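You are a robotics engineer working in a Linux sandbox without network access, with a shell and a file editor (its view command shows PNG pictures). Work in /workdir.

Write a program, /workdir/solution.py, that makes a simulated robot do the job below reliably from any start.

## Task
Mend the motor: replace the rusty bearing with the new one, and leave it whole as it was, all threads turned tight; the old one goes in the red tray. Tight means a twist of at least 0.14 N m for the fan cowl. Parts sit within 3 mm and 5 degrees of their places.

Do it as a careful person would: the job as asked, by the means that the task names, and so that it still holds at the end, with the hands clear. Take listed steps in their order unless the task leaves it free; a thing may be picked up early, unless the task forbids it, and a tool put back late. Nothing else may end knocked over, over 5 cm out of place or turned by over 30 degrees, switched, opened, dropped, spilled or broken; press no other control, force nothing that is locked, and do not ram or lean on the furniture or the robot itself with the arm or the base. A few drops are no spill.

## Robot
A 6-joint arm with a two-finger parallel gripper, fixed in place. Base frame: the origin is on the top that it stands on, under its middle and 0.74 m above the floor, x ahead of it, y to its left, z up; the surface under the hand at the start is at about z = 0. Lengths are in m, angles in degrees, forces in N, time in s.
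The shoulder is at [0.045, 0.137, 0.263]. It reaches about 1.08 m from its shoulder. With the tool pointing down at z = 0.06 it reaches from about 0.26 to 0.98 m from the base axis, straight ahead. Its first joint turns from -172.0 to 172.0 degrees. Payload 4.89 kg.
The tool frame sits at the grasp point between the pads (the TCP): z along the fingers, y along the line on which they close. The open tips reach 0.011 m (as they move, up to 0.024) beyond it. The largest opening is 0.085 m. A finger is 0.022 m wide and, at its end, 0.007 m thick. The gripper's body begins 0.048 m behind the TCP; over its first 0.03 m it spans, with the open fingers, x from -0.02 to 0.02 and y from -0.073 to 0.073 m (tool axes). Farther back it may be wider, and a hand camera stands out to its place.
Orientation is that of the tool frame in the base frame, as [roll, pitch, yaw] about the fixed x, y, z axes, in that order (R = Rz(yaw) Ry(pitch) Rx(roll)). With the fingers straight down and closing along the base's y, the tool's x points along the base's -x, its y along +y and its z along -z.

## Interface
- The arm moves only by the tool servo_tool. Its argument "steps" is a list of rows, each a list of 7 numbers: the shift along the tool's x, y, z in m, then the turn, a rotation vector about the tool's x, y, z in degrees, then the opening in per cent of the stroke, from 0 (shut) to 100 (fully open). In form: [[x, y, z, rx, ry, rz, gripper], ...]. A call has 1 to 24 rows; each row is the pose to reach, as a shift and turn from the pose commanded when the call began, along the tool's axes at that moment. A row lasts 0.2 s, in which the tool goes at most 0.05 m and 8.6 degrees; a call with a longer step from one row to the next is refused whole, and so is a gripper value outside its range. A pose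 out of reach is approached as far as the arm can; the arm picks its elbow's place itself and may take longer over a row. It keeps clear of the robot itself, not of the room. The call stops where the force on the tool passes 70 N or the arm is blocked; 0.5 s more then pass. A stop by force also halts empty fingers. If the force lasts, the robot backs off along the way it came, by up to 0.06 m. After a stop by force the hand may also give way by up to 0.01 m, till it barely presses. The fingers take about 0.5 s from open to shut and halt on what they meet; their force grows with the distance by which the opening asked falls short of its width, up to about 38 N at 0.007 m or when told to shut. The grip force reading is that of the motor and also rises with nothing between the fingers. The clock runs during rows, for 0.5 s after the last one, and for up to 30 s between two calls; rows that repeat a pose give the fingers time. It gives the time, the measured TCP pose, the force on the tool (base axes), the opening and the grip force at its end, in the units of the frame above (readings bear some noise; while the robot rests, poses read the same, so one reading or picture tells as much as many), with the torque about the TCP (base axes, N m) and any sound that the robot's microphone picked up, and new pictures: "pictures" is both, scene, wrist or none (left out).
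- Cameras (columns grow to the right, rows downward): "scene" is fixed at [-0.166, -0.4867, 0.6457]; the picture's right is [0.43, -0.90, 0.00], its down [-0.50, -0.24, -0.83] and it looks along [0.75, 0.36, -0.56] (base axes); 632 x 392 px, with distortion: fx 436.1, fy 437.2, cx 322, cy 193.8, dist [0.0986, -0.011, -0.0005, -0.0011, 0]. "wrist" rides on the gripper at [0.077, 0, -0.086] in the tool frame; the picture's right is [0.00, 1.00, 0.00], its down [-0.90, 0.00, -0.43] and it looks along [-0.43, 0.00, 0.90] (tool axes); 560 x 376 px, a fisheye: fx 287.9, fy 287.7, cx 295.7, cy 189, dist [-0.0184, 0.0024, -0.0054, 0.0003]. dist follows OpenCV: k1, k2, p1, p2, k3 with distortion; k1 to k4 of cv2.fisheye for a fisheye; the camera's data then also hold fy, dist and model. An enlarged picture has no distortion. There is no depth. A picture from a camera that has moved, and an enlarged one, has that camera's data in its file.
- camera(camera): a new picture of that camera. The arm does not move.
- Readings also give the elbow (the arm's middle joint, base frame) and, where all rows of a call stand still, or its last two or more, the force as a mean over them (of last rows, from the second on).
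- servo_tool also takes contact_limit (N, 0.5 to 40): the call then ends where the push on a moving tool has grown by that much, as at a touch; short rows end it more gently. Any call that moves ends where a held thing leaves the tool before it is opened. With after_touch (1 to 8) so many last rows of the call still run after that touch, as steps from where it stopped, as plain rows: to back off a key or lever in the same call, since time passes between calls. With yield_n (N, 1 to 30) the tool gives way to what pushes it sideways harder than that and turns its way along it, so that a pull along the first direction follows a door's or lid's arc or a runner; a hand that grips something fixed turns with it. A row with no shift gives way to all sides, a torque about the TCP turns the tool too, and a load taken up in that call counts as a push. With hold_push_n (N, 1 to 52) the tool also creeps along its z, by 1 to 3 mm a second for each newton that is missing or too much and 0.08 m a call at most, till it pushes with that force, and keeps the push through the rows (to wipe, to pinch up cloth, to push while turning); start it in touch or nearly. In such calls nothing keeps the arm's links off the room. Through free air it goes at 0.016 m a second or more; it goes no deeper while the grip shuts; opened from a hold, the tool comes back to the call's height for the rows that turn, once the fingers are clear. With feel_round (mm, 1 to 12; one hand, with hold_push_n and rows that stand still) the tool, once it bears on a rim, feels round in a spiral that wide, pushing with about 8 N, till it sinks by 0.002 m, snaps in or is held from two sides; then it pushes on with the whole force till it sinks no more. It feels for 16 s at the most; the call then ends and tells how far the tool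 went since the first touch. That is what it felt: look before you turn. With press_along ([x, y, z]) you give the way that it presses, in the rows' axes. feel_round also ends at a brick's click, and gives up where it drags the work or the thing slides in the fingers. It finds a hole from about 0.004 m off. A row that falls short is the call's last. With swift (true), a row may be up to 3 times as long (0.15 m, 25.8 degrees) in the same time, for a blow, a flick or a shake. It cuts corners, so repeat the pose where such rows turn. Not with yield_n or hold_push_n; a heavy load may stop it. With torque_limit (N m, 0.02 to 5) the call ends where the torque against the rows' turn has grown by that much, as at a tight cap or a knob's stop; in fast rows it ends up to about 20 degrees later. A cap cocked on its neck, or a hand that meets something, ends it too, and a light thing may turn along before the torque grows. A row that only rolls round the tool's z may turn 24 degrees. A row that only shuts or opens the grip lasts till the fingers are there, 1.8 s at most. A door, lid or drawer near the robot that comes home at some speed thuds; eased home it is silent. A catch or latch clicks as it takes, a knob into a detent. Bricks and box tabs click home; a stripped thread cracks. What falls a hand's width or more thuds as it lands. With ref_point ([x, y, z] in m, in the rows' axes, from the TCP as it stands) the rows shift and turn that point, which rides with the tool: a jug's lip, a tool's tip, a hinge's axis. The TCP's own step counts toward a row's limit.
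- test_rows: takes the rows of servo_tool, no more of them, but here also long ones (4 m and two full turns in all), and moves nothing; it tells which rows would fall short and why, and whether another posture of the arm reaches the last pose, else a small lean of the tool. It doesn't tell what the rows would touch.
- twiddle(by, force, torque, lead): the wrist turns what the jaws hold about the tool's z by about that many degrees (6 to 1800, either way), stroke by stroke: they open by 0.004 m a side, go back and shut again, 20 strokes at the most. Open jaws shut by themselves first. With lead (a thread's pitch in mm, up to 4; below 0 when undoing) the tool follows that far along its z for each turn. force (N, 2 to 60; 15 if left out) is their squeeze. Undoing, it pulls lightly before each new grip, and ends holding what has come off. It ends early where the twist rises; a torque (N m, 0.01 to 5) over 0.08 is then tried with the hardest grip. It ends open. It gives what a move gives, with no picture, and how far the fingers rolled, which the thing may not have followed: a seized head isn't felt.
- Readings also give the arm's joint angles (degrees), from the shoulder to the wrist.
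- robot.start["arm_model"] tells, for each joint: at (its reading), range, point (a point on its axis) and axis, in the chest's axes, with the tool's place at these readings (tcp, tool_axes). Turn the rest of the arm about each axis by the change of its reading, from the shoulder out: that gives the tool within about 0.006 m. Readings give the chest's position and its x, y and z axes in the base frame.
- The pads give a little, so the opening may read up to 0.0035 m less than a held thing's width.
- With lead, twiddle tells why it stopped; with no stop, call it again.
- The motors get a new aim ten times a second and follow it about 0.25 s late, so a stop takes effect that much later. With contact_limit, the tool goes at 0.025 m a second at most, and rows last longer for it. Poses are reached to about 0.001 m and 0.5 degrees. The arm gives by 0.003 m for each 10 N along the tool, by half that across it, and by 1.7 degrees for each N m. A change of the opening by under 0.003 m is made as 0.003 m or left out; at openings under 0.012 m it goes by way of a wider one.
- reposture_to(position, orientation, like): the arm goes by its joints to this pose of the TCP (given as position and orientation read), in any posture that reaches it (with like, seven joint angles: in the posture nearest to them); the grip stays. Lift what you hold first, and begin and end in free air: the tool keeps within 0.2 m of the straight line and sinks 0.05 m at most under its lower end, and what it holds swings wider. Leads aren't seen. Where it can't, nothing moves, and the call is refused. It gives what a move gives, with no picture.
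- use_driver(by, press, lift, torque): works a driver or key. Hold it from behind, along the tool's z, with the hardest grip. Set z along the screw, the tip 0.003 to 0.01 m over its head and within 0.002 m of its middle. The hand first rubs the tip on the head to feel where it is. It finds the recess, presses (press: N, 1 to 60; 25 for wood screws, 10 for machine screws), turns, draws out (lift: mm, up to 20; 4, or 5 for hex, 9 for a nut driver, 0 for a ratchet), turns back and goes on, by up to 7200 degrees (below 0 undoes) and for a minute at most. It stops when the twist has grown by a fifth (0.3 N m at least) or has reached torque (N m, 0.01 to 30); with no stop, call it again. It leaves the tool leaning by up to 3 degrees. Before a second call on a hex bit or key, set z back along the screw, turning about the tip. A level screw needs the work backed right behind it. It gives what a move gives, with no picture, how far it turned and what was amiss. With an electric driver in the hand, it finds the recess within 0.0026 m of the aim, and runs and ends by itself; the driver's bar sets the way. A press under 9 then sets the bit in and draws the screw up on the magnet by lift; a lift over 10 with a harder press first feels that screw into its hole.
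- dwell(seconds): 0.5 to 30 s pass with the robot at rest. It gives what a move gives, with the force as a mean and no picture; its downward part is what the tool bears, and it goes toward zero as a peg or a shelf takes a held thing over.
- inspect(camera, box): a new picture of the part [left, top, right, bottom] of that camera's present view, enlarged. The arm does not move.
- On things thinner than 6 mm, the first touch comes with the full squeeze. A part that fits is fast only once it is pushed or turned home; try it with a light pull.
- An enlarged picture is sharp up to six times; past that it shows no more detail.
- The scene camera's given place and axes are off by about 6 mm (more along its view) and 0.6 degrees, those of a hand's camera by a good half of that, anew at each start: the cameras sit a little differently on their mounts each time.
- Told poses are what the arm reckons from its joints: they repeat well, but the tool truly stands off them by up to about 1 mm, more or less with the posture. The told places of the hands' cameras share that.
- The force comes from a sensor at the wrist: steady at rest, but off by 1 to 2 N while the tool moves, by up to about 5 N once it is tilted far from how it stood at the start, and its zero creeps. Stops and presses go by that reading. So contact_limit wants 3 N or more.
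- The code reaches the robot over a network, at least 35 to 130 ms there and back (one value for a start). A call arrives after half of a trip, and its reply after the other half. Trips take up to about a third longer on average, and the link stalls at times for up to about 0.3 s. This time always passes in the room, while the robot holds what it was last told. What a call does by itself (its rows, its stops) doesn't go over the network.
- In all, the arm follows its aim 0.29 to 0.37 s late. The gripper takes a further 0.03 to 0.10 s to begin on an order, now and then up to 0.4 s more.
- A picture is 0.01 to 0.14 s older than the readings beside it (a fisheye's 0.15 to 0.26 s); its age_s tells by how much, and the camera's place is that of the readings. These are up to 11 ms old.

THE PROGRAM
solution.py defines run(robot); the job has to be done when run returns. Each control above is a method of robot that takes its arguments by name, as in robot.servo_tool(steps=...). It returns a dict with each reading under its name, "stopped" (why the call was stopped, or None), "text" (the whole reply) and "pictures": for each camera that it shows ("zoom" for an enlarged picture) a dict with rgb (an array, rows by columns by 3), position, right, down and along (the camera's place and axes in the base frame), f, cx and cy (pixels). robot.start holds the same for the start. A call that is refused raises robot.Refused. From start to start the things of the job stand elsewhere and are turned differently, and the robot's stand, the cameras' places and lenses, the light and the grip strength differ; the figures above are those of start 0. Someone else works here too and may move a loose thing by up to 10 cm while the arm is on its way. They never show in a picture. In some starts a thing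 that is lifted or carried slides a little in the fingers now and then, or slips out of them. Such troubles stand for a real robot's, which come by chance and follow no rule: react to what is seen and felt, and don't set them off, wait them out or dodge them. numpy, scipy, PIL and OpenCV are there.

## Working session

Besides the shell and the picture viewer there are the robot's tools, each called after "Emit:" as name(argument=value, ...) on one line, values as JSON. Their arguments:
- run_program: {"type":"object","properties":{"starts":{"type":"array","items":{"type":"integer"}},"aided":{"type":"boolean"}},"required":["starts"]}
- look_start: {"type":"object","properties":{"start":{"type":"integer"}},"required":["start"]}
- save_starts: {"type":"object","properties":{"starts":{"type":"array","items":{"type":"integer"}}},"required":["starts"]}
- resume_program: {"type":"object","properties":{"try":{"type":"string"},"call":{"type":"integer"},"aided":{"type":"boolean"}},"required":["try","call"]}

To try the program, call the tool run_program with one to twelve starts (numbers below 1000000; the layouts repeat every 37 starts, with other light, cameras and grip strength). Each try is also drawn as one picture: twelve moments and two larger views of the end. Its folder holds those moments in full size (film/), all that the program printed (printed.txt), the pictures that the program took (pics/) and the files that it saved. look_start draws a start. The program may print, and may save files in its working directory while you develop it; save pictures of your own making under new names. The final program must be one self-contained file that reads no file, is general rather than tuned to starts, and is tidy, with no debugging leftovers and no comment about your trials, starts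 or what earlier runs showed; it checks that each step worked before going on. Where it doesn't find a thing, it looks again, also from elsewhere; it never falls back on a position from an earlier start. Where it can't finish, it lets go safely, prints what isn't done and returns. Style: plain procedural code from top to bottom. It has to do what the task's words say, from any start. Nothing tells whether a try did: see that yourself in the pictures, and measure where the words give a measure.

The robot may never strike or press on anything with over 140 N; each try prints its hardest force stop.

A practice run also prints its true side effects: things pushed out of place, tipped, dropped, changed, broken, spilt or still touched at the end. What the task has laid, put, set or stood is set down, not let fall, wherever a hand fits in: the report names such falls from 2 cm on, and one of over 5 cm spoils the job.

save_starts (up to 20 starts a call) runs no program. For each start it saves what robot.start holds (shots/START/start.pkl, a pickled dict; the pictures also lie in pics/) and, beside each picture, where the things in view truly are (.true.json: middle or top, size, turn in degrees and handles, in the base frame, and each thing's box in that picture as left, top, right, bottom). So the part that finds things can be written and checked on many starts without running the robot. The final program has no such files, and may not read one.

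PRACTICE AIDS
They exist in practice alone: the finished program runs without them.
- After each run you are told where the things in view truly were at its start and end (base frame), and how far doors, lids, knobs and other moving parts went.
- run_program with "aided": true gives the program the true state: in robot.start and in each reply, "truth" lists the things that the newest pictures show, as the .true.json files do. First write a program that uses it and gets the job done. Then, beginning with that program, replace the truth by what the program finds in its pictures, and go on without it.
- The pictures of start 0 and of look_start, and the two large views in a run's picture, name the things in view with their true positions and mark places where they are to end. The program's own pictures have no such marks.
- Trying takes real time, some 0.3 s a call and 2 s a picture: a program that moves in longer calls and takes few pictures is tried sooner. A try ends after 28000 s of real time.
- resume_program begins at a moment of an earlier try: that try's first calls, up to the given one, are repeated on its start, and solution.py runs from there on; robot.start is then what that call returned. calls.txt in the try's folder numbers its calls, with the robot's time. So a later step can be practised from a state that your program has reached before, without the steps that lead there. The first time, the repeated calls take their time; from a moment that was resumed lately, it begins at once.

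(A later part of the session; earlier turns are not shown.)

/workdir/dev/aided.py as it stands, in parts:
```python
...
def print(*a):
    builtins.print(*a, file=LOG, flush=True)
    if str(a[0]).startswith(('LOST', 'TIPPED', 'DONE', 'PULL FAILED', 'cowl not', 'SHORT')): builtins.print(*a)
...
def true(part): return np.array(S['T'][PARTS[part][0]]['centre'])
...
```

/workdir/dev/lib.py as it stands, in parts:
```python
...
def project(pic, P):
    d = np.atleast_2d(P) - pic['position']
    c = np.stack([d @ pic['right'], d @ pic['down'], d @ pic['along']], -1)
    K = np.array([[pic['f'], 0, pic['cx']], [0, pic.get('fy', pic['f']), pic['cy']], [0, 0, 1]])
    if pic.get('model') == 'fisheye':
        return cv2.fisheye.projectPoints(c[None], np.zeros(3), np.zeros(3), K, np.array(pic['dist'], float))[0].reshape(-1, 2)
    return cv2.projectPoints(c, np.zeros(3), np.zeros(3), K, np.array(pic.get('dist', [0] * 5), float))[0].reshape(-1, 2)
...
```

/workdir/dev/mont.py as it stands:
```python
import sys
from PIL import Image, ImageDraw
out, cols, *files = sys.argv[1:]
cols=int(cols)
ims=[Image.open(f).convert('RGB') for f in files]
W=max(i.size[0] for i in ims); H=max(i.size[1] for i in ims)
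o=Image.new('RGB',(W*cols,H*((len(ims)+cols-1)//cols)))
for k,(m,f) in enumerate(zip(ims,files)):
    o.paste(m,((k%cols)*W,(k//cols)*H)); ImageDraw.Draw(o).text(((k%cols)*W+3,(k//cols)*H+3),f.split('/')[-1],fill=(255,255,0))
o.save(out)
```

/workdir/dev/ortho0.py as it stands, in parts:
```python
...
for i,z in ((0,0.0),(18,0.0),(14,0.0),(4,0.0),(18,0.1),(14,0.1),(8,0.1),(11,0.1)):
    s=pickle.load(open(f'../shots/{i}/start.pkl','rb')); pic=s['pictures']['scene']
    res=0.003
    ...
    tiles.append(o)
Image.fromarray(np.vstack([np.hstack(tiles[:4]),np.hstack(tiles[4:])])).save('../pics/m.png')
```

View /workdir/runs/012_start5/film.png

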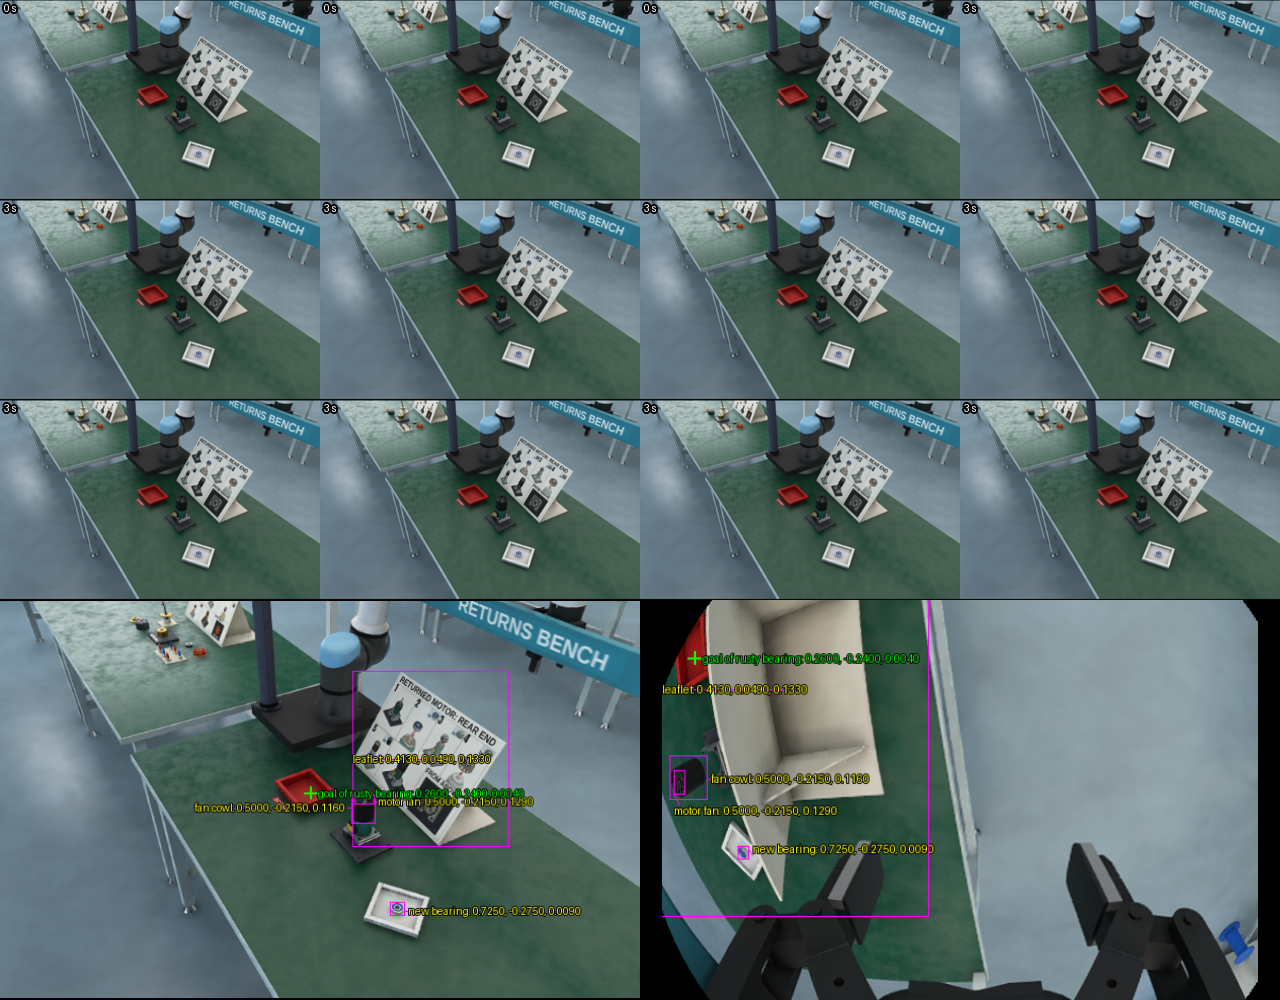

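```bash
cd /workdir; python dev/mont.py pics/m.png 2 runs/012_start5/pics/000_scene.png runs/012_start5/pics/000_wrist.png runs/012_start5/pics/003_scene.png runs/012_start5/film/11_3s.png; cat runs/012_start5/pics/000_scene.json; python - <<'E'
import pickle, numpy as np, json
for i in range(20):
    s=pickle.load(open(f'shots/{i}/start.pkl','rb'))
    t=json.load(open(f'shots/{i}/pics/000_scene.true.json'))['things']
    d={x['name']:x for x in t}
    print(i, s['position'], s['orientation'], 'motor', d['fan cowl']['centre'][:2], d['fan cowl']['yaw'], 'leaf', d.get('leaflet',{}).get('centre'), 'cam', np.round(s['pictures']['scene']['position'],2))
E
```

```text
{"position": [1.2791, -0.8261, 0.941], "right": [0.5309, 0.8474, 0.0], "down": [0.5345, -0.3348, -0.776], "along": [-0.6576, 0.412, -0.6307], "f": 520.3, "cx": 322.0, "cy": 193.8, "fy": 521.6, "dist": [0.0986, -0.011, -0.0005, -0.0011, 0], "model": "radial", "age_s": 0.046}0 [0.3503, 0.1671, 0.3751] [180.0, 0.0, 180.0] motor [0.55, -0.165] 0.0 leaf [0.619, 0.054, 0.133] cam [-0.17 -0.49  0.65]
1 [0.4376, -0.3683, 0.3323] [180.0, 0.0, -180.0] motor [0.55, -0.215] 0.0 leaf [0.54, -0.027, 0.133] cam [ 0.92 -0.53  0.86]
2 [0.4766, -0.3219, 0.3437] [180.0, 0.0, 180.0] motor [0.55, -0.115] 0.0 leaf None cam [ 0.07 -0.8   0.71]
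3 [0.62, -0.1853, 0.3498] [-180.0, 0.1, 180.0] motor [0.45, -0.215] 0.0 leaf [0.409, 0.007, 0.133] cam [ 0.87 -0.72  0.74]
4 [0.2732, -0.3962, 0.3348] [180.0, 0.0, -180.0] motor [0.266, -0.601] 90.0 leaf [-0.044, -0.599, 0.133] cam [ 0.69 -0.04  0.6 ]
5 [0.5322, 0.4472, 0.3528] [180.0, 0.0, -180.0] motor [0.5, -0.215] 0.0 leaf None cam [ 1.28 -0.83  0.94]
6 [0.2519, -0.4374, 0.349] [180.0, 0.0, -180.0] motor [0.343, -0.435] -45.0 leaf [0.537, -0.251, 0.133] cam [ 0.4  -1.35  0.95]
7 [0.0615, -0.4341, 0.4007] [-180.0, 0.0, -179.9] motor [0.165, -0.6] 90.0 leaf [-0.068, -0.476, 0.133] cam [ 0.7  -0.2   0.74]
8 [0.4044, -0.1732, 0.3532] [-180.0, 0.1, 180.0] motor [0.45, -0.215] 0.0 leaf [0.465, 0.039, 0.133] cam [ 0.85 -0.73  0.67]
9 [0.5472, -0.0144, 0.3794] [179.9, -0.1, 179.9] motor [0.6, -0.165] 0.0 leaf [0.534, 0.099, 0.133] cam [ 0.01 -0.41  0.76]
10 [0.4346, 0.1902, 0.3376] [179.9, -0.1, -179.8] motor [0.6, -0.165] 0.0 leaf [0.535, 0.067, 0.133] cam [ 1.14 -0.46  0.67]
11 [0.2946, -0.3995, 0.3266] [179.9, 0.0, -179.9] motor [0.55, -0.285] -180.0 leaf [0.577, -0.519, 0.133] cam [1.14 0.18 0.62]
12 [0.4721, -0.0962, 0.3594] [-180.0, 0.0, -180.0] motor [0.55, -0.115] 0.0 leaf [0.598, 0.111, 0.133] cam [-0.07 -1.01  0.86]
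13 [0.2723, -0.4479, 0.3794] [180.0, -0.1, 179.8] motor [0.5, -0.215] 0.0 leaf None cam [ 1.09 -0.89  0.95]
14 [0.1457, -0.5719, 0.4111] [-180.0, 0.0, 180.0] motor [0.272, -0.435] -45.0 leaf None cam [ 0.19 -1.5   0.85]
15 [0.4241, -0.2902, 0.3846] [-180.0, -0.1, -180.0] motor [0.55, -0.285] -180.0 leaf None cam [1.27 0.27 0.97]
16 [0.5673, -0.1687, 0.3561] [-180.0, 0.0, 180.0] motor [0.55, -0.285] -180.0 leaf [0.424, -0.485, 0.133] cam [1.04 0.08 0.84]
17 [0.2368, -0.4219, 0.3813] [180.0, 0.0, 180.0] motor [0.55, -0.165] 0.0 leaf None cam [ 1.14 -0.33  0.74]
18 [0.4829, -0.159, 0.4169] [-180.0, 0.0, -179.9] motor [0.343, -0.435] -45.0 leaf [0.609, -0.353, 0.133] cam [-0.19 -0.49  0.91]
19 [0.5683, -0.1933, 0.3369] [-180.0, 0.0, 180.0] motor [0.6, -0.065] 0.0 leaf [0.559, 0.121, 0.133] cam [ 0.9  -0.7   0.76]
```

View /workdir/pics/m.png

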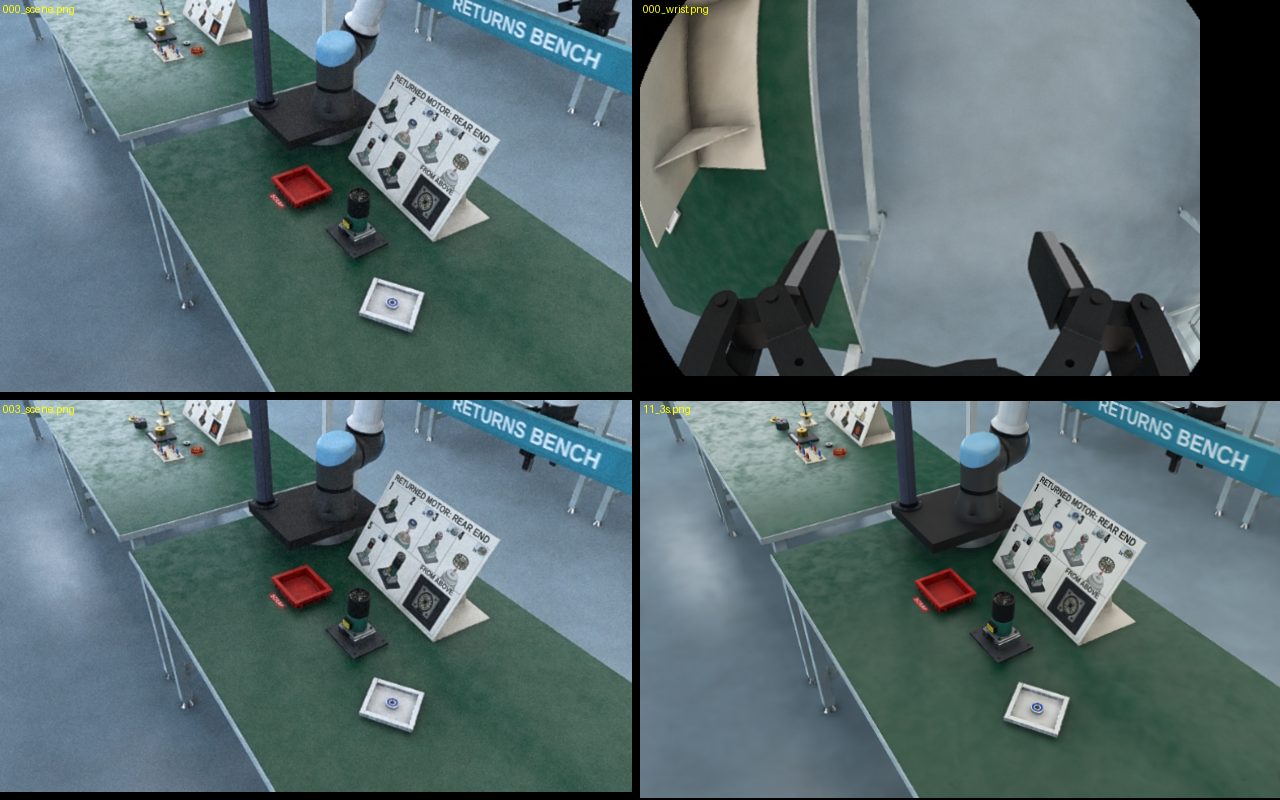

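```bash
cd /workdir; python dev/mont.py pics/m.png 3 $(for i in 0 2 3 5 6 10 12 13 14 15 17 19; do echo shots/$i/pics/000_scene.png; done)
```

```text
(no output)
```

View /workdir/pics/m.png

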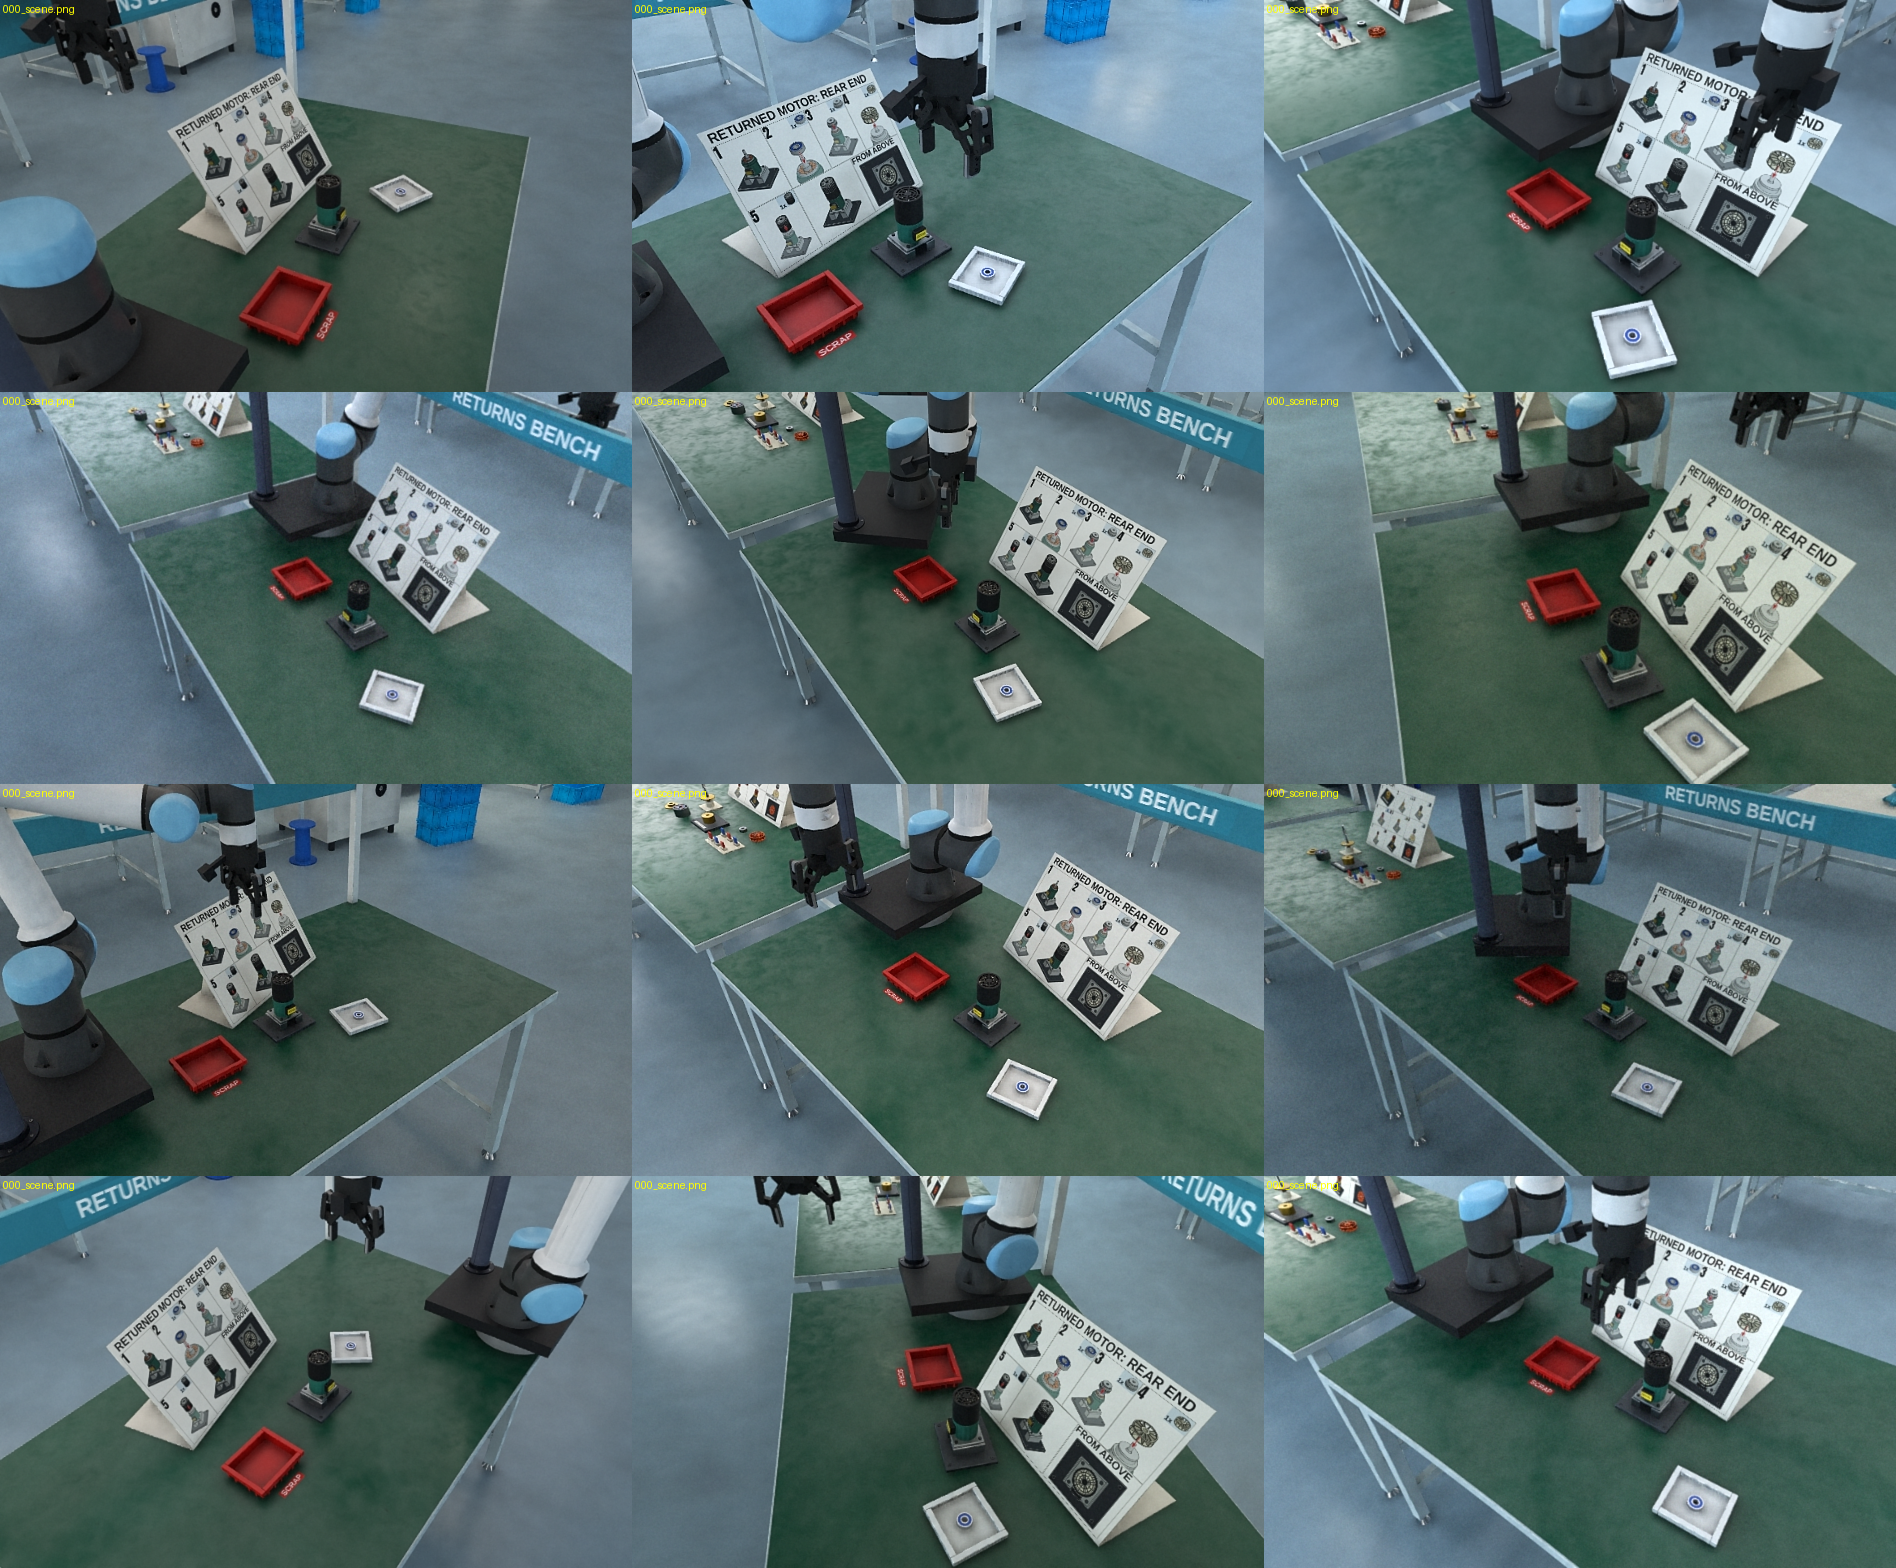

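```bash
cd /workdir/dev; cat > sign.py <<'E'
import pickle, json, numpy as np, cv2
from lib import project
from PIL import Image
tiles=[]
for i in (5,6,12,13,14,15):
    s=pickle.load(open(f'../shots/{i}/start.pkl','rb')); pic=s['pictures']['scene']
    d={x['name']:x for x in json.load(open(f'../shots/{i}/pics/000_scene.true.json'))['things']}
    m=np.array(d['fan cowl']['centre'][:2]); a=np.radians(d['fan cowl']['yaw']); B=np.array([[np.cos(a),-np.sin(a)],[np.sin(a),np.cos(a)]])
    res=0.003
    xs=np.arange(-0.9,1.0,res); zs=np.arange(0.8,-0.1,-res)
    X,Z=np.meshgrid(xs,zs)
    xy=np.stack([X,np.full_like(X,0.40)],-1)@B.T+m
    P=np.concatenate([xy,Z[...,None]],-1).reshape(-1,3)
    uv=project(pic,P).astype(np.float32)
    dd=P-pic['position']; bad=(dd@pic['along'])<0.6*np.linalg.norm(dd,axis=1)
    uv[bad]=-5
    uv=uv.reshape(*X.shape,2)
    o=cv2.remap(pic['rgb'],uv[...,0],uv[...,1],cv2.INTER_LINEAR)
    o=np.clip(o*1.3,0,255).astype(np.uint8)
    for g in np.arange(-1,1.01,0.1):
        c=(255,255,0) if abs(g)<1e-6 else (120,120,120)
        r=int(round((0.8-g)/res)); cv2.line(o,(0,r),(o.shape[1],r),c,1)
        r=int(round((g+0.9)/res)); cv2.line(o,(r,0),(r,o.shape[0]),c,1)
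    cv2.putText(o,f'{i}',(5,15),0,0.5,(255,255,255))
    tiles.append(o)
Image.fromarray(np.vstack([np.hstack(tiles[:2]),np.hstack(tiles[2:4]),np.hstack(tiles[4:])])).save('../pics/m.png')
E
python sign.py
```

```text
(no output)
```

View /workdir/pics/m.png

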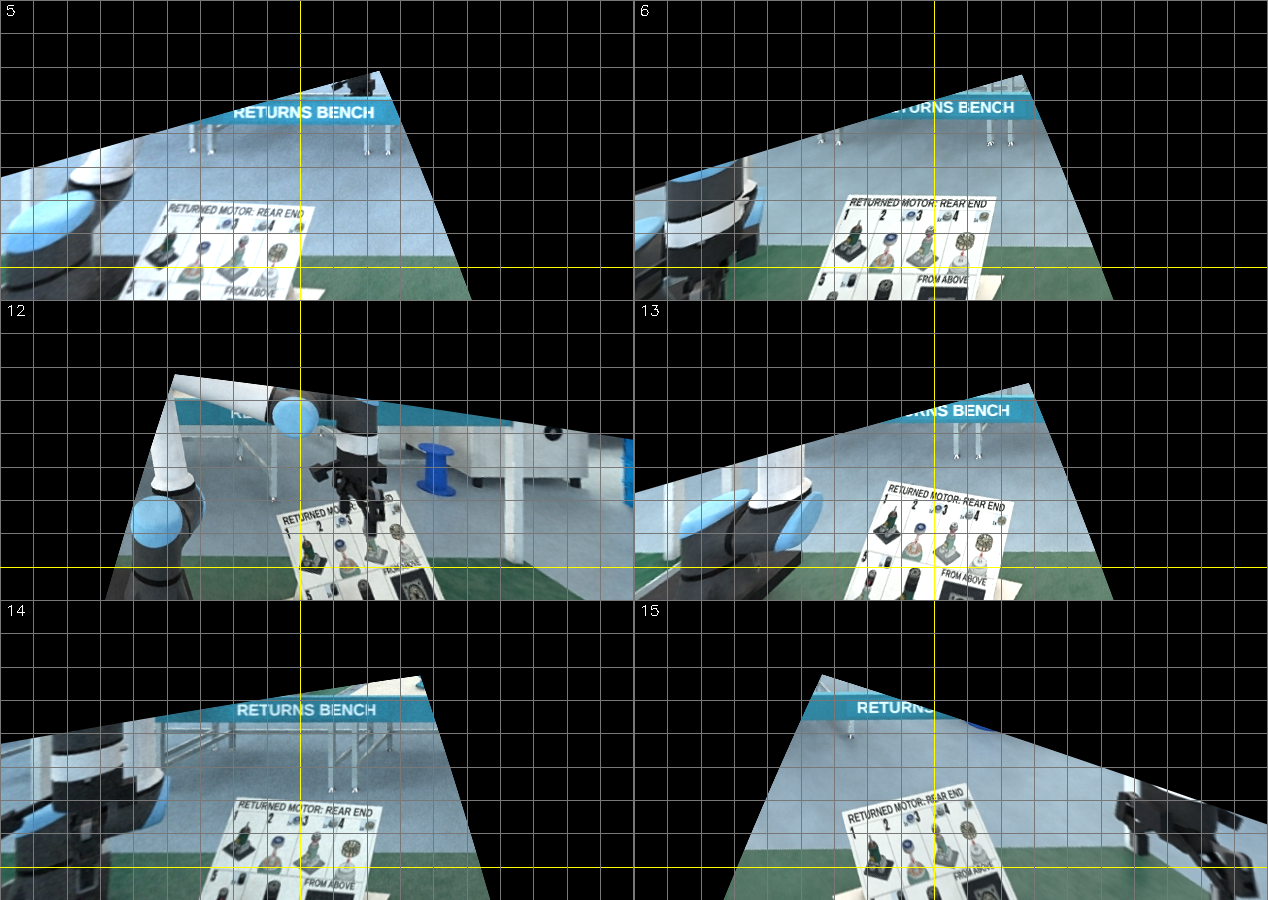

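```bash
cd /workdir; for s in 3 6 8; do echo == $s; grep -n -B8 -A1 "passed its limit" runs/012_start$s/log.txt | grep -v '^.*true' | sed -e "s/ o=\[[^]]*\]//; s/, .joints allow[^]]*\].//; s/\"joints allow[^\"]*\"//" | cut -c1-260 | head -14; done
```

```text
== 3
208-[press] t=346.1 p=[0.4497, -0.2154, 0.1605] F=[-5.8, 4.7, 25.9] M=[0.2, 0.09, 0.01] w=0.0144 gf=0.0 ['heard: snap']
209-SNAP fan 25.3 25.9
210-[press] t=347.2 p=[0.4498, -0.2154, 0.1604] F=[-6.3, 5.6, 31.6] M=[0.22, 0.1, 0.01] w=0.0144 gf=1.4 []
211-[press] t=348.3 p=[0.4498, -0.2154, 0.1604] F=[-6.2, 5.7, 33.1] M=[0.22, 0.15, 0.0] w=0.0148 gf=1.5 []
212-[press] t=349.4 p=[0.4499, -0.2155, 0.1604] F=[-7.1, 6.8, 38.8] M=[0.25, 0.16, 0.01] w=0.0148 gf=1.0 []
213-[press] t=350.4 p=[0.45, -0.2155, 0.1604] F=[-8.1, 7.7, 41.9] M=[0.28, 0.2, 0.02] w=0.0148 gf=1.4 []
214-[press] t=351.5 p=[0.4501, -0.2155, 0.1604] F=[-6.2, 6.1, 46.5] M=[0.25, 0.18, 0.0] w=0.0148 gf=1.5 []
215-[press] t=352.6 p=[0.4502, -0.2155, 0.1604] F=[-7.1, 6.5, 49.2] M=[0.32, 0.15, 0.0] w=0.0148 gf=1.9 []
216:[press] t=354.2 p=[0.4505, -0.2149, 0.1603] F=[0.0, 0.9, 5.3] M=[0.1, -0.11, 0.0] w=0.014 gf=0.1 ['stops so far: 1, the hardest at 85 N', 'stopped in row 2: the force on the tool passed its limit at 85 N (the readings are from after the stop); the c']
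217-SHORT 35.9, 89.9, -2.6]
218-elbow: [0.102, -0.0341, 0.6849]
219-joints allow a turn about the tool's z of: [170.0, -170.0]
220-chest position: [-0.0, 0.0, 0.2631]
221-chest axes: [[1.0, 0.0, 0.0001], [0.0, 1.0, 0.0], [-0.0001, 0.0, 1.0]]
== 6
170-[press] t=308.1 p=[0.3432, -0.4354, 0.1441] F=[1.1, 3.5, 15.6] M=[0.2, 0.01, 0.02] w=0.0196 gf=1.0 []
171-[press] t=309.2 p=[0.3434, -0.4354, 0.1441] F=[-0.9, 4.2, 18.2] M=[0.22, 0.12, 0.04] w=0.0192 gf=0.9 []
172-[press] t=310.3 p=[0.3434, -0.4355, 0.1439] F=[-1.6, 4.9, 23.2] M=[0.33, 0.13, 0.05] w=0.0196 gf=1.2 []
173-[press] t=311.4 p=[0.3434, -0.4354, 0.144] F=[-1.9, 5.5, 25.6] M=[0.34, 0.1, 0.04] w=0.0196 gf=2.3 []
174-[press] t=312.5 p=[0.3432, -0.435, 0.1431] F=[-2.2, 6.7, 28.5] M=[0.32, 0.16, 0.05] w=0.0196 gf=1.6 ['heard: snap']
175-SNAP shield 25.6 28.5
176-[press] t=313.6 p=[0.3432, -0.435, 0.1431] F=[-2.5, 7.4, 31.4] M=[0.33, 0.17, 0.03] w=0.0199 gf=2.0 []
177-[press] t=315.4 p=[0.3432, -0.4352, 0.1432] F=[-0.2, 8.3, 34.4] M=[0.31, 0.1, -0.02] w=0.018 gf=5.0 []
178:[press] t=316.2 p=[0.3426, -0.435, 0.1433] F=[0.4, -0.3, 1.4] M=[0.07, 0.05, 0.03] w=0.018 gf=0.0 ['stops so far: 1, the hardest at 70 N', 'stopped in row 2: the force on the tool passed its limit at 70 N (the readings are from after the stop); the c']
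179-SHORT 18.5, 136.3, 89.9, 0.9]
180-elbow: [0.1069, -0.121, 0.6679]
181-joints allow a turn about the tool's z of: [170.0, -170.0]
182-chest position: [0.0002, 0.0, 0.263]
183-chest axes: [[1.0, 0.0, 0.0], [0.0, 1.0, 0.0], [0.0, 0.0, 1.0]]
== 8
204-[press] t=358.0 p=[0.45, -0.2154, 0.1614] F=[-3.6, 3.8, 19.3] M=[0.1, 0.12, 0.02] w=0.0144 gf=0.1 []
205-[press] t=359.1 p=[0.45, -0.2154, 0.1614] F=[-4.4, 4.7, 24.6] M=[0.14, 0.18, 0.02] w=0.0144 gf=0.7 []
206-[press] t=360.2 p=[0.4501, -0.2153, 0.1614] F=[-5.0, 5.3, 27.1] M=[0.15, 0.18, 0.02] w=0.0148 gf=0.4 []
207-[press] t=361.4 p=[0.4501, -0.2153, 0.1613] F=[-5.8, 6.4, 32.5] M=[0.18, 0.26, 0.01] w=0.0148 gf=0.8 []
208-[press] t=362.5 p=[0.4501, -0.2153, 0.1613] F=[-7.0, 7.0, 35.1] M=[0.17, 0.16, 0.02] w=0.0148 gf=1.6 []
209-[press] t=363.6 p=[0.4501, -0.2151, 0.1602] F=[-8.3, 8.1, 39.8] M=[0.26, 0.25, 0.03] w=0.0148 gf=1.5 ['heard: snap']
210-SNAP fan 35.1 39.8
211-[press] t=364.7 p=[0.4501, -0.2151, 0.1602] F=[-8.0, 8.0, 41.6] M=[0.27, 0.25, 0.03] w=0.0148 gf=1.5 []
212:[press] t=366.1 p=[0.4506, -0.2149, 0.1601] F=[-0.2, 0.3, 1.8] M=[-0.12, -0.06, 0.01] w=0.0144 gf=0.0 ['stops so far: 1, the hardest at 73 N', 'stopped in row 2: the force on the tool passed its limit at 73 N (the readings are from after the stop); the c']
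213-SHORT  89.9, -2.5]
214-elbow: [0.102, -0.0339, 0.6849]
215-joints allow a turn about the tool's z of: [170.0, -170.0]
216-chest position: [-0.0002, 0.0001, 0.263]
217-chest axes: [[1.0, -0.0001, 0.0], [0.0001, 1.0, 0.0], [0.0, 0.0, 1.0]]
```

```bash
cd /workdir; tail -42 runs/012_start10/log.txt | sed -e "s/, .joints allow[^]]*\].//; s/\"joints allow[^\"]*\"//" | cut -c1-220; echo; grep -n -B12 -A14 "LOST" runs/012_start2/log.txt | sed -e "s/, .joints allow[^]]*\].//; s/\"joints allow[^\"]*\"//" | cut -c1-240
```

```text
[go] t=188.0 p=[0.7103, -0.335, 0.0834] o=[179.9, 0.2, 147.9] F=[-0.6, 0.3, -0.7] M=[-0.05, -0.08, 0.0] w=0.0648 gf=0.2 []
   true shield_parked rear end shield [0.709, -0.336, 0.012] yaw -2.0 tilt 0 rel [-0.0013 -0.001  -0.0714]
[go] t=189.8 p=[0.7101, -0.3346, 0.2101] o=[179.9, 0.2, 147.9] F=[-0.5, 0.4, -0.5] M=[-0.06, -0.08, 0.0] w=0.0648 gf=0.1 []
[go] t=191.8 p=[0.5999, -0.165, 0.2092] o=[180.0, 0.2, 147.9] F=[-0.4, -0.3, -0.2] M=[0.03, -0.05, 0.0] w=0.0648 gf=0.0 []
[go] t=193.5 p=[0.6001, -0.1647, 0.1803] o=[180.0, 0.2, 147.9] F=[-0.5, 0.2, -0.4] M=[-0.04, -0.07, 0.0] w=0.05 gf=0.0 []
[go] t=197.1 p=[0.5997, -0.1648, 0.1306] o=[180.0, 0.2, 147.9] F=[-0.7, -0.2, -0.1] M=[0.02, -0.09, 0.02] w=0.05 gf=0.0 []
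[grip] t=198.5 p=[0.6002, -0.1642, 0.1307] o=[179.9, 0.2, 148.0] F=[0.5, 2.2, 0.5] M=[0.01, -0.14, 0.02] w=0.03 gf=45.2 []
[pull] t=200.2 p=[0.6002, -0.1642, 0.1307] o=[179.8, 0.1, 148.0] F=[2.9, 1.5, -7.3] M=[0.03, -0.16, 0.01] w=0.03 gf=44.7 []
[pull] t=201.5 p=[0.6002, -0.1642, 0.1307] o=[179.8, 0.1, 148.0] F=[3.5, 1.1, -9.5] M=[0.01, -0.18, 0.02] w=0.03 gf=44.4 []
[pull] t=202.7 p=[0.6002, -0.1642, 0.1307] o=[179.8, 0.1, 148.0] F=[4.3, 0.7, -11.9] M=[0.0, -0.2, 0.02] w=0.03 gf=44.6 []
[pull] t=203.9 p=[0.6002, -0.1642, 0.1308] o=[179.8, 0.1, 148.0] F=[5.0, 0.3, -14.5] M=[0.02, -0.21, 0.01] w=0.03 gf=44.7 []
[pull] t=205.2 p=[0.6002, -0.1642, 0.1308] o=[179.8, 0.1, 148.0] F=[6.5, -0.2, -19.2] M=[-0.02, -0.25, 0.02] w=0.03 gf=45.1 []
[pull] t=206.4 p=[0.6001, -0.1642, 0.1309] o=[179.8, 0.1, 147.9] F=[7.0, -0.9, -21.3] M=[0.01, -0.24, 0.01] w=0.03 gf=45.1 []
[pull] t=207.6 p=[0.6, -0.1641, 0.1312] o=[179.8, 0.0, 147.9] F=[8.1, -0.9, -23.5] M=[-0.02, -0.19, 0.0] w=0.03 gf=44.4 []
[pull] t=208.8 p=[0.6, -0.1641, 0.1319] o=[179.8, 0.0, 147.9] F=[8.4, -0.9, -24.5] M=[-0.03, -0.2, -0.03] w=0.03 gf=45.0 []
[pull] t=210.0 p=[0.5998, -0.1636, 0.1332] o=[179.8, 0.0, 147.9] F=[8.0, -1.5, -24.4] M=[0.02, -0.23, -0.02] w=0.03 gf=45.5 []
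[pull] t=211.2 p=[0.5996, -0.1637, 0.1337] o=[179.8, -0.1, 147.9] F=[6.1, -0.4, -25.0] M=[-0.03, -0.19, -0.01] w=0.03 gf=44.7 []
[pull] t=212.4 p=[0.5995, -0.1636, 0.1348] o=[179.8, -0.2, 147.9] F=[5.4, -0.1, -25.0] M=[-0.03, -0.2, 0.0] w=0.03 gf=44.5 []
[pull] t=213.6 p=[0.5994, -0.1637, 0.1361] o=[179.8, -0.2, 147.9] F=[5.5, -0.1, -25.3] M=[-0.01, -0.19, -0.01] w=0.03 gf=45.0 []
[pull] t=214.8 p=[0.5992, -0.1634, 0.1373] o=[179.8, -0.2, 148.0] F=[5.4, 0.1, -25.2] M=[-0.04, -0.17, 0.0] w=0.0296 gf=45.2 []
[pull] t=216.1 p=[0.5991, -0.1634, 0.139] o=[179.8, -0.2, 148.0] F=[5.2, -0.1, -24.9] M=[-0.02, -0.19, 0.0] w=0.0296 gf=44.0 []
[pull] t=217.3 p=[0.5994, -0.1634, 0.1395] o=[179.8, -0.1, 148.0] F=[5.4, -0.2, -25.1] M=[-0.02, -0.19, 0.0] w=0.0296 gf=44.9 []
[pull] t=218.5 p=[0.5998, -0.1636, 0.1471] o=[179.9, 0.0, 147.9] F=[3.5, 0.7, -11.3] M=[0.12, -0.21, -0.12] w=0.0076 gf=45.5 []
[pull] t=219.7 p=[0.5997, -0.1637, 0.1472] o=[179.8, 0.0, 147.9] F=[2.5, 1.0, -13.7] M=[-0.13, -0.08, 0.04] w=0.0076 gf=44.2 []
[pull] t=220.9 p=[0.5998, -0.1637, 0.1472] o=[179.8, -0.1, 147.9] F=[3.1, 0.2, -16.2] M=[0.18, -0.21, -0.12] w=0.0076 gf=45.2 []
[pull] t=222.2 p=[0.5998, -0.1637, 0.1472] o=[179.8, -0.1, 147.9] F=[4.5, 0.4, -19.5] M=[0.12, -0.29, -0.04] w=0.0076 gf=44.5 []
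[pull] t=223.4 p=[0.5998, -0.1637, 0.1472] o=[179.8, -0.1, 147.9] F=[4.5, 0.1, -21.4] M=[-0.16, -0.19, 0.05] w=0.0076 gf=44.4 []
[pull] t=224.6 p=[0.5998, -0.1637, 0.1472] o=[179.8, -0.1, 147.9] F=[5.5, -0.7, -24.0] M=[0.19, -0.27, -0.08] w=0.0076 gf=44.2 []
[pull] t=225.8 p=[0.5998, -0.1637, 0.1472] o=[179.8, -0.1, 147.9] F=[6.9, -1.3, -28.3] M=[-0.09, -0.13, 0.03] w=0.0076 gf=45.0 []
[pull] t=227.0 p=[0.5998, -0.1637, 0.1472] o=[179.8, -0.1, 147.9] F=[7.5, -1.5, -30.8] M=[-0.13, -0.17, 0.04] w=0.0076 gf=44.8 []
[pull] t=228.2 p=[0.5998, -0.1637, 0.1472] o=[179.8, -0.1, 147.9] F=[7.7, -2.0, -33.4] M=[-0.14, -0.23, -0.02] w=0.0076 gf=44.9 []
[pull] t=229.4 p=[0.5998, -0.1637, 0.1472] o=[179.8, -0.1, 147.9] F=[9.0, -2.5, -36.3] M=[0.11, -0.34, -0.05] w=0.0076 gf=44.6 []
[pull] t=230.6 p=[0.5998, -0.1637, 0.1472] o=[179.8, -0.1, 147.9] F=[9.9, -3.1, -38.9] M=[0.1, -0.26, -0.04] w=0.0076 gf=45.1 []
[pull] t=231.8 p=[0.5998, -0.1637, 0.1473] o=[179.8, -0.1, 147.9] F=[10.6, -3.5, -41.3] M=[0.08, -0.32, -0.03] w=0.0076 gf=44.6 []
[pull] t=233.1 p=[0.5998, -0.1637, 0.1473] o=[179.8, -0.2, 147.9] F=[12.0, -4.1, -45.5] M=[-0.08, -0.25, 0.03] w=0.0076 gf=45.3 []
[pull] t=234.3 p=[0.5998, -0.1637, 0.1473] o=[179.8, -0.2, 147.9] F=[12.6, -4.7, -48.5] M=[0.04, -0.39, -0.03] w=0.0076 gf=44.8 []
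[pull] t=235.5 p=[0.5998, -0.1637, 0.1473] o=[179.8, -0.2, 147.9] F=[13.4, -4.7, -50.9] M=[-0.12, -0.34, 0.0] w=0.0076 gf=44.8 []
[pull] t=236.7 p=[0.5998, -0.1637, 0.1473] o=[179.8, -0.2, 147.9] F=[14.1, -5.3, -53.4] M=[-0.11, -0.36, -0.01] w=0.0076 gf=44.5 []
PULL old peak 53.4 grip 44.5
[go] t=237.9 p=[0.5998, -0.1637, 0.1473] o=[179.8, -0.2, 147.9] F=[18.2, -7.3, -66.0] M=[-0.12, -0.48, 0.0] w=0.0076 gf=44.5 []
   true old_pulled rusty bearing [0.6, -0.165, 0.116] yaw 5.0 tilt 3 rel [ 0.0002 -0.0013 -0.0313]
PULL FAILED old

138-[press] t=269.0 p=[0.5501, -0.115, 0.1392] o=[179.8, 1.2, 151.9] F=[-15.0, 6.2, 47.4] M=[0.14, 0.59, -0.01] w=0.0141 gf=2.7 []
139-[press] t=270.1 p=[0.5499, -0.1153, 0.1392] o=[179.7, 1.2, 151.9] F=[-14.3, 6.5, 49.6] M=[0.24, 0.63, 0.01] w=0.0141 gf=1.9 []
140-[press] t=271.3 p=[0.5501, -0.115, 0.1392] o=[179.9, 1.2, 151.9] F=[-16.5, 7.0, 54.9] M=[0.18, 0.67, -0.01] w=0.0144 gf=2.0 []
141-[go] t=273.0 p=[0.5507, -0.1149, 0.1422] o=[179.6, 1.7, 151.9] F=[-0.2, 0.3, -0.6] M=[-0.04, -0.01, 0.0] w=0.0136 gf=0.1 []
142-[go] t=273.9 p=[0.5508, -0.1148, 0.1795] o=[179.5, 1.7, 151.9] F=[-0.4, 0.2, -0.7] M=[-0.02, -0.04, -0.01] w=0.0136 gf=0.1 []
143-   true new_home new bearing [0.55, -0.115, 0.111] yaw 21.0 tilt 0 rel [-0.0008 -0.0002 -0.0685]
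144-HOME new [0.106, 0.115] 0
145-[go] t=274.9 p=[0.5508, -0.1151, 0.2095] o=[179.5, 1.8, 151.9] F=[-0.3, 0.1, -0.7] M=[0.0, -0.04, -0.02] w=0.0136 gf=0.1 []
146-[go] t=277.3 p=[0.741, -0.3553, 0.2095] o=[179.9, 0.0, 151.8] F=[0.1, 0.2, 0.1] M=[-0.03, 0.02, 0.01] w=0.0136 gf=0.1 []
147-[go] t=278.9 p=[0.7411, -0.3552, 0.083] o=[179.9, 0.0, 151.8] F=[0.1, 0.0, 0.1] M=[0.0, 0.03, 0.0] w=0.0755 gf=0.1 []
148-[go] t=282.7 p=[0.7414, -0.3553, 0.0229] o=[179.9, 0.0, 151.8] F=[-0.1, 0.3, 0.2] M=[-0.04, 0.0, 0.0] w=0.0755 gf=0.1 []
149-[grip] t=284.4 p=[0.7409, -0.3551, 0.0238] o=[179.9, 0.0, 151.8] F=[-0.6, 0.7, 1.5] M=[-0.01, 0.07, 0.0] w=0.0 gf=32.6 []
150:LOST at fetch shield
151-   true lost rear end shield [0.661, -0.371, 0.012] yaw -1.0 tilt 0 rel [-0.0799 -0.0159 -0.0118]
152-[go] t=286.3 p=[0.7411, -0.3556, 0.2101] o=[180.0, 0.2, 151.8] F=[-0.2, 0.3, -0.7] M=[-0.04, -0.02, -0.02] w=0.0 gf=32.6 []
153-[go] t=287.6 p=[0.6617, -0.371, 0.2095] o=[179.9, 0.2, 151.8] F=[0.1, 0.2, -0.1] M=[0.0, 0.04, 0.01] w=0.0 gf=32.6 []
154-[go] t=289.2 p=[0.6613, -0.3708, 0.0833] o=[179.9, 0.0, 151.8] F=[-0.1, 0.0, 0.2] M=[0.0, 0.0, 0.01] w=0.0755 gf=0.0 []
155-[go] t=293.0 p=[0.6618, -0.3709, 0.0231] o=[179.9, 0.1, 151.8] F=[0.3, 0.3, 0.0] M=[-0.05, 0.05, 0.02] w=0.0755 gf=0.0 []
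156-[grip] t=295.0 p=[0.6618, -0.3709, 0.0232] o=[179.9, 0.1, 151.8] F=[0.1, 0.6, -0.1] M=[-0.09, 0.01, 0.02] w=0.0496 gf=43.9 []
157-[go] t=296.8 p=[0.6617, -0.371, 0.2097] o=[179.9, 0.0, 151.8] F=[0.2, 0.1, -1.3] M=[0.0, 0.02, 0.0] w=0.0496 gf=43.3 []
158-[go] t=298.9 p=[0.5509, -0.1146, 0.2094] o=[180.0, 0.1, 151.8] F=[0.0, 0.0, -0.6] M=[0.02, 0.0, 0.0] w=0.0496 gf=43.3 []
159-[go] t=299.8 p=[0.5509, -0.1149, 0.1734] o=[179.9, 0.1, 151.8] F=[0.1, -0.1, -0.2] M=[0.02, 0.02, 0.01] w=0.0496 gf=43.8 []
160-   true shield_inhand rear end shield [0.55, -0.115, 0.162] yaw -1.0 tilt 0 rel [-0.0009 -0.0001 -0.0114]
161-[insert] t=304.5 p=[0.5507, -0.1149, 0.1205] o=[179.9, 0.1, 151.8] F=[0.0, -0.5, 0.6] M=[0.03, 0.0, 0.0] w=0.0496 gf=43.4 ['stopped in row 19: the force on the tool changed by as much as was asked; the commanded pose now lies on the r']
162-GAP shield 0.0016
163-[grip] t=305.8 p=[0.5507, -0.1148, 0.1205] o=[180.0, 0.1, 151.8] F=[-0.1, 0.0, 0.3] M=[0.0, 0.0, 0.01] w=0.0648 gf=0.1 []
164-[go] t=306.9 p=[0.5511, -0.1152, 0.1797] o=[179.9, 0.1, 151.8] F=[-0.2, 0.1, -0.2] M=[0.0, 0.0, 0.0] w=0.0648 gf=0.1 []
```

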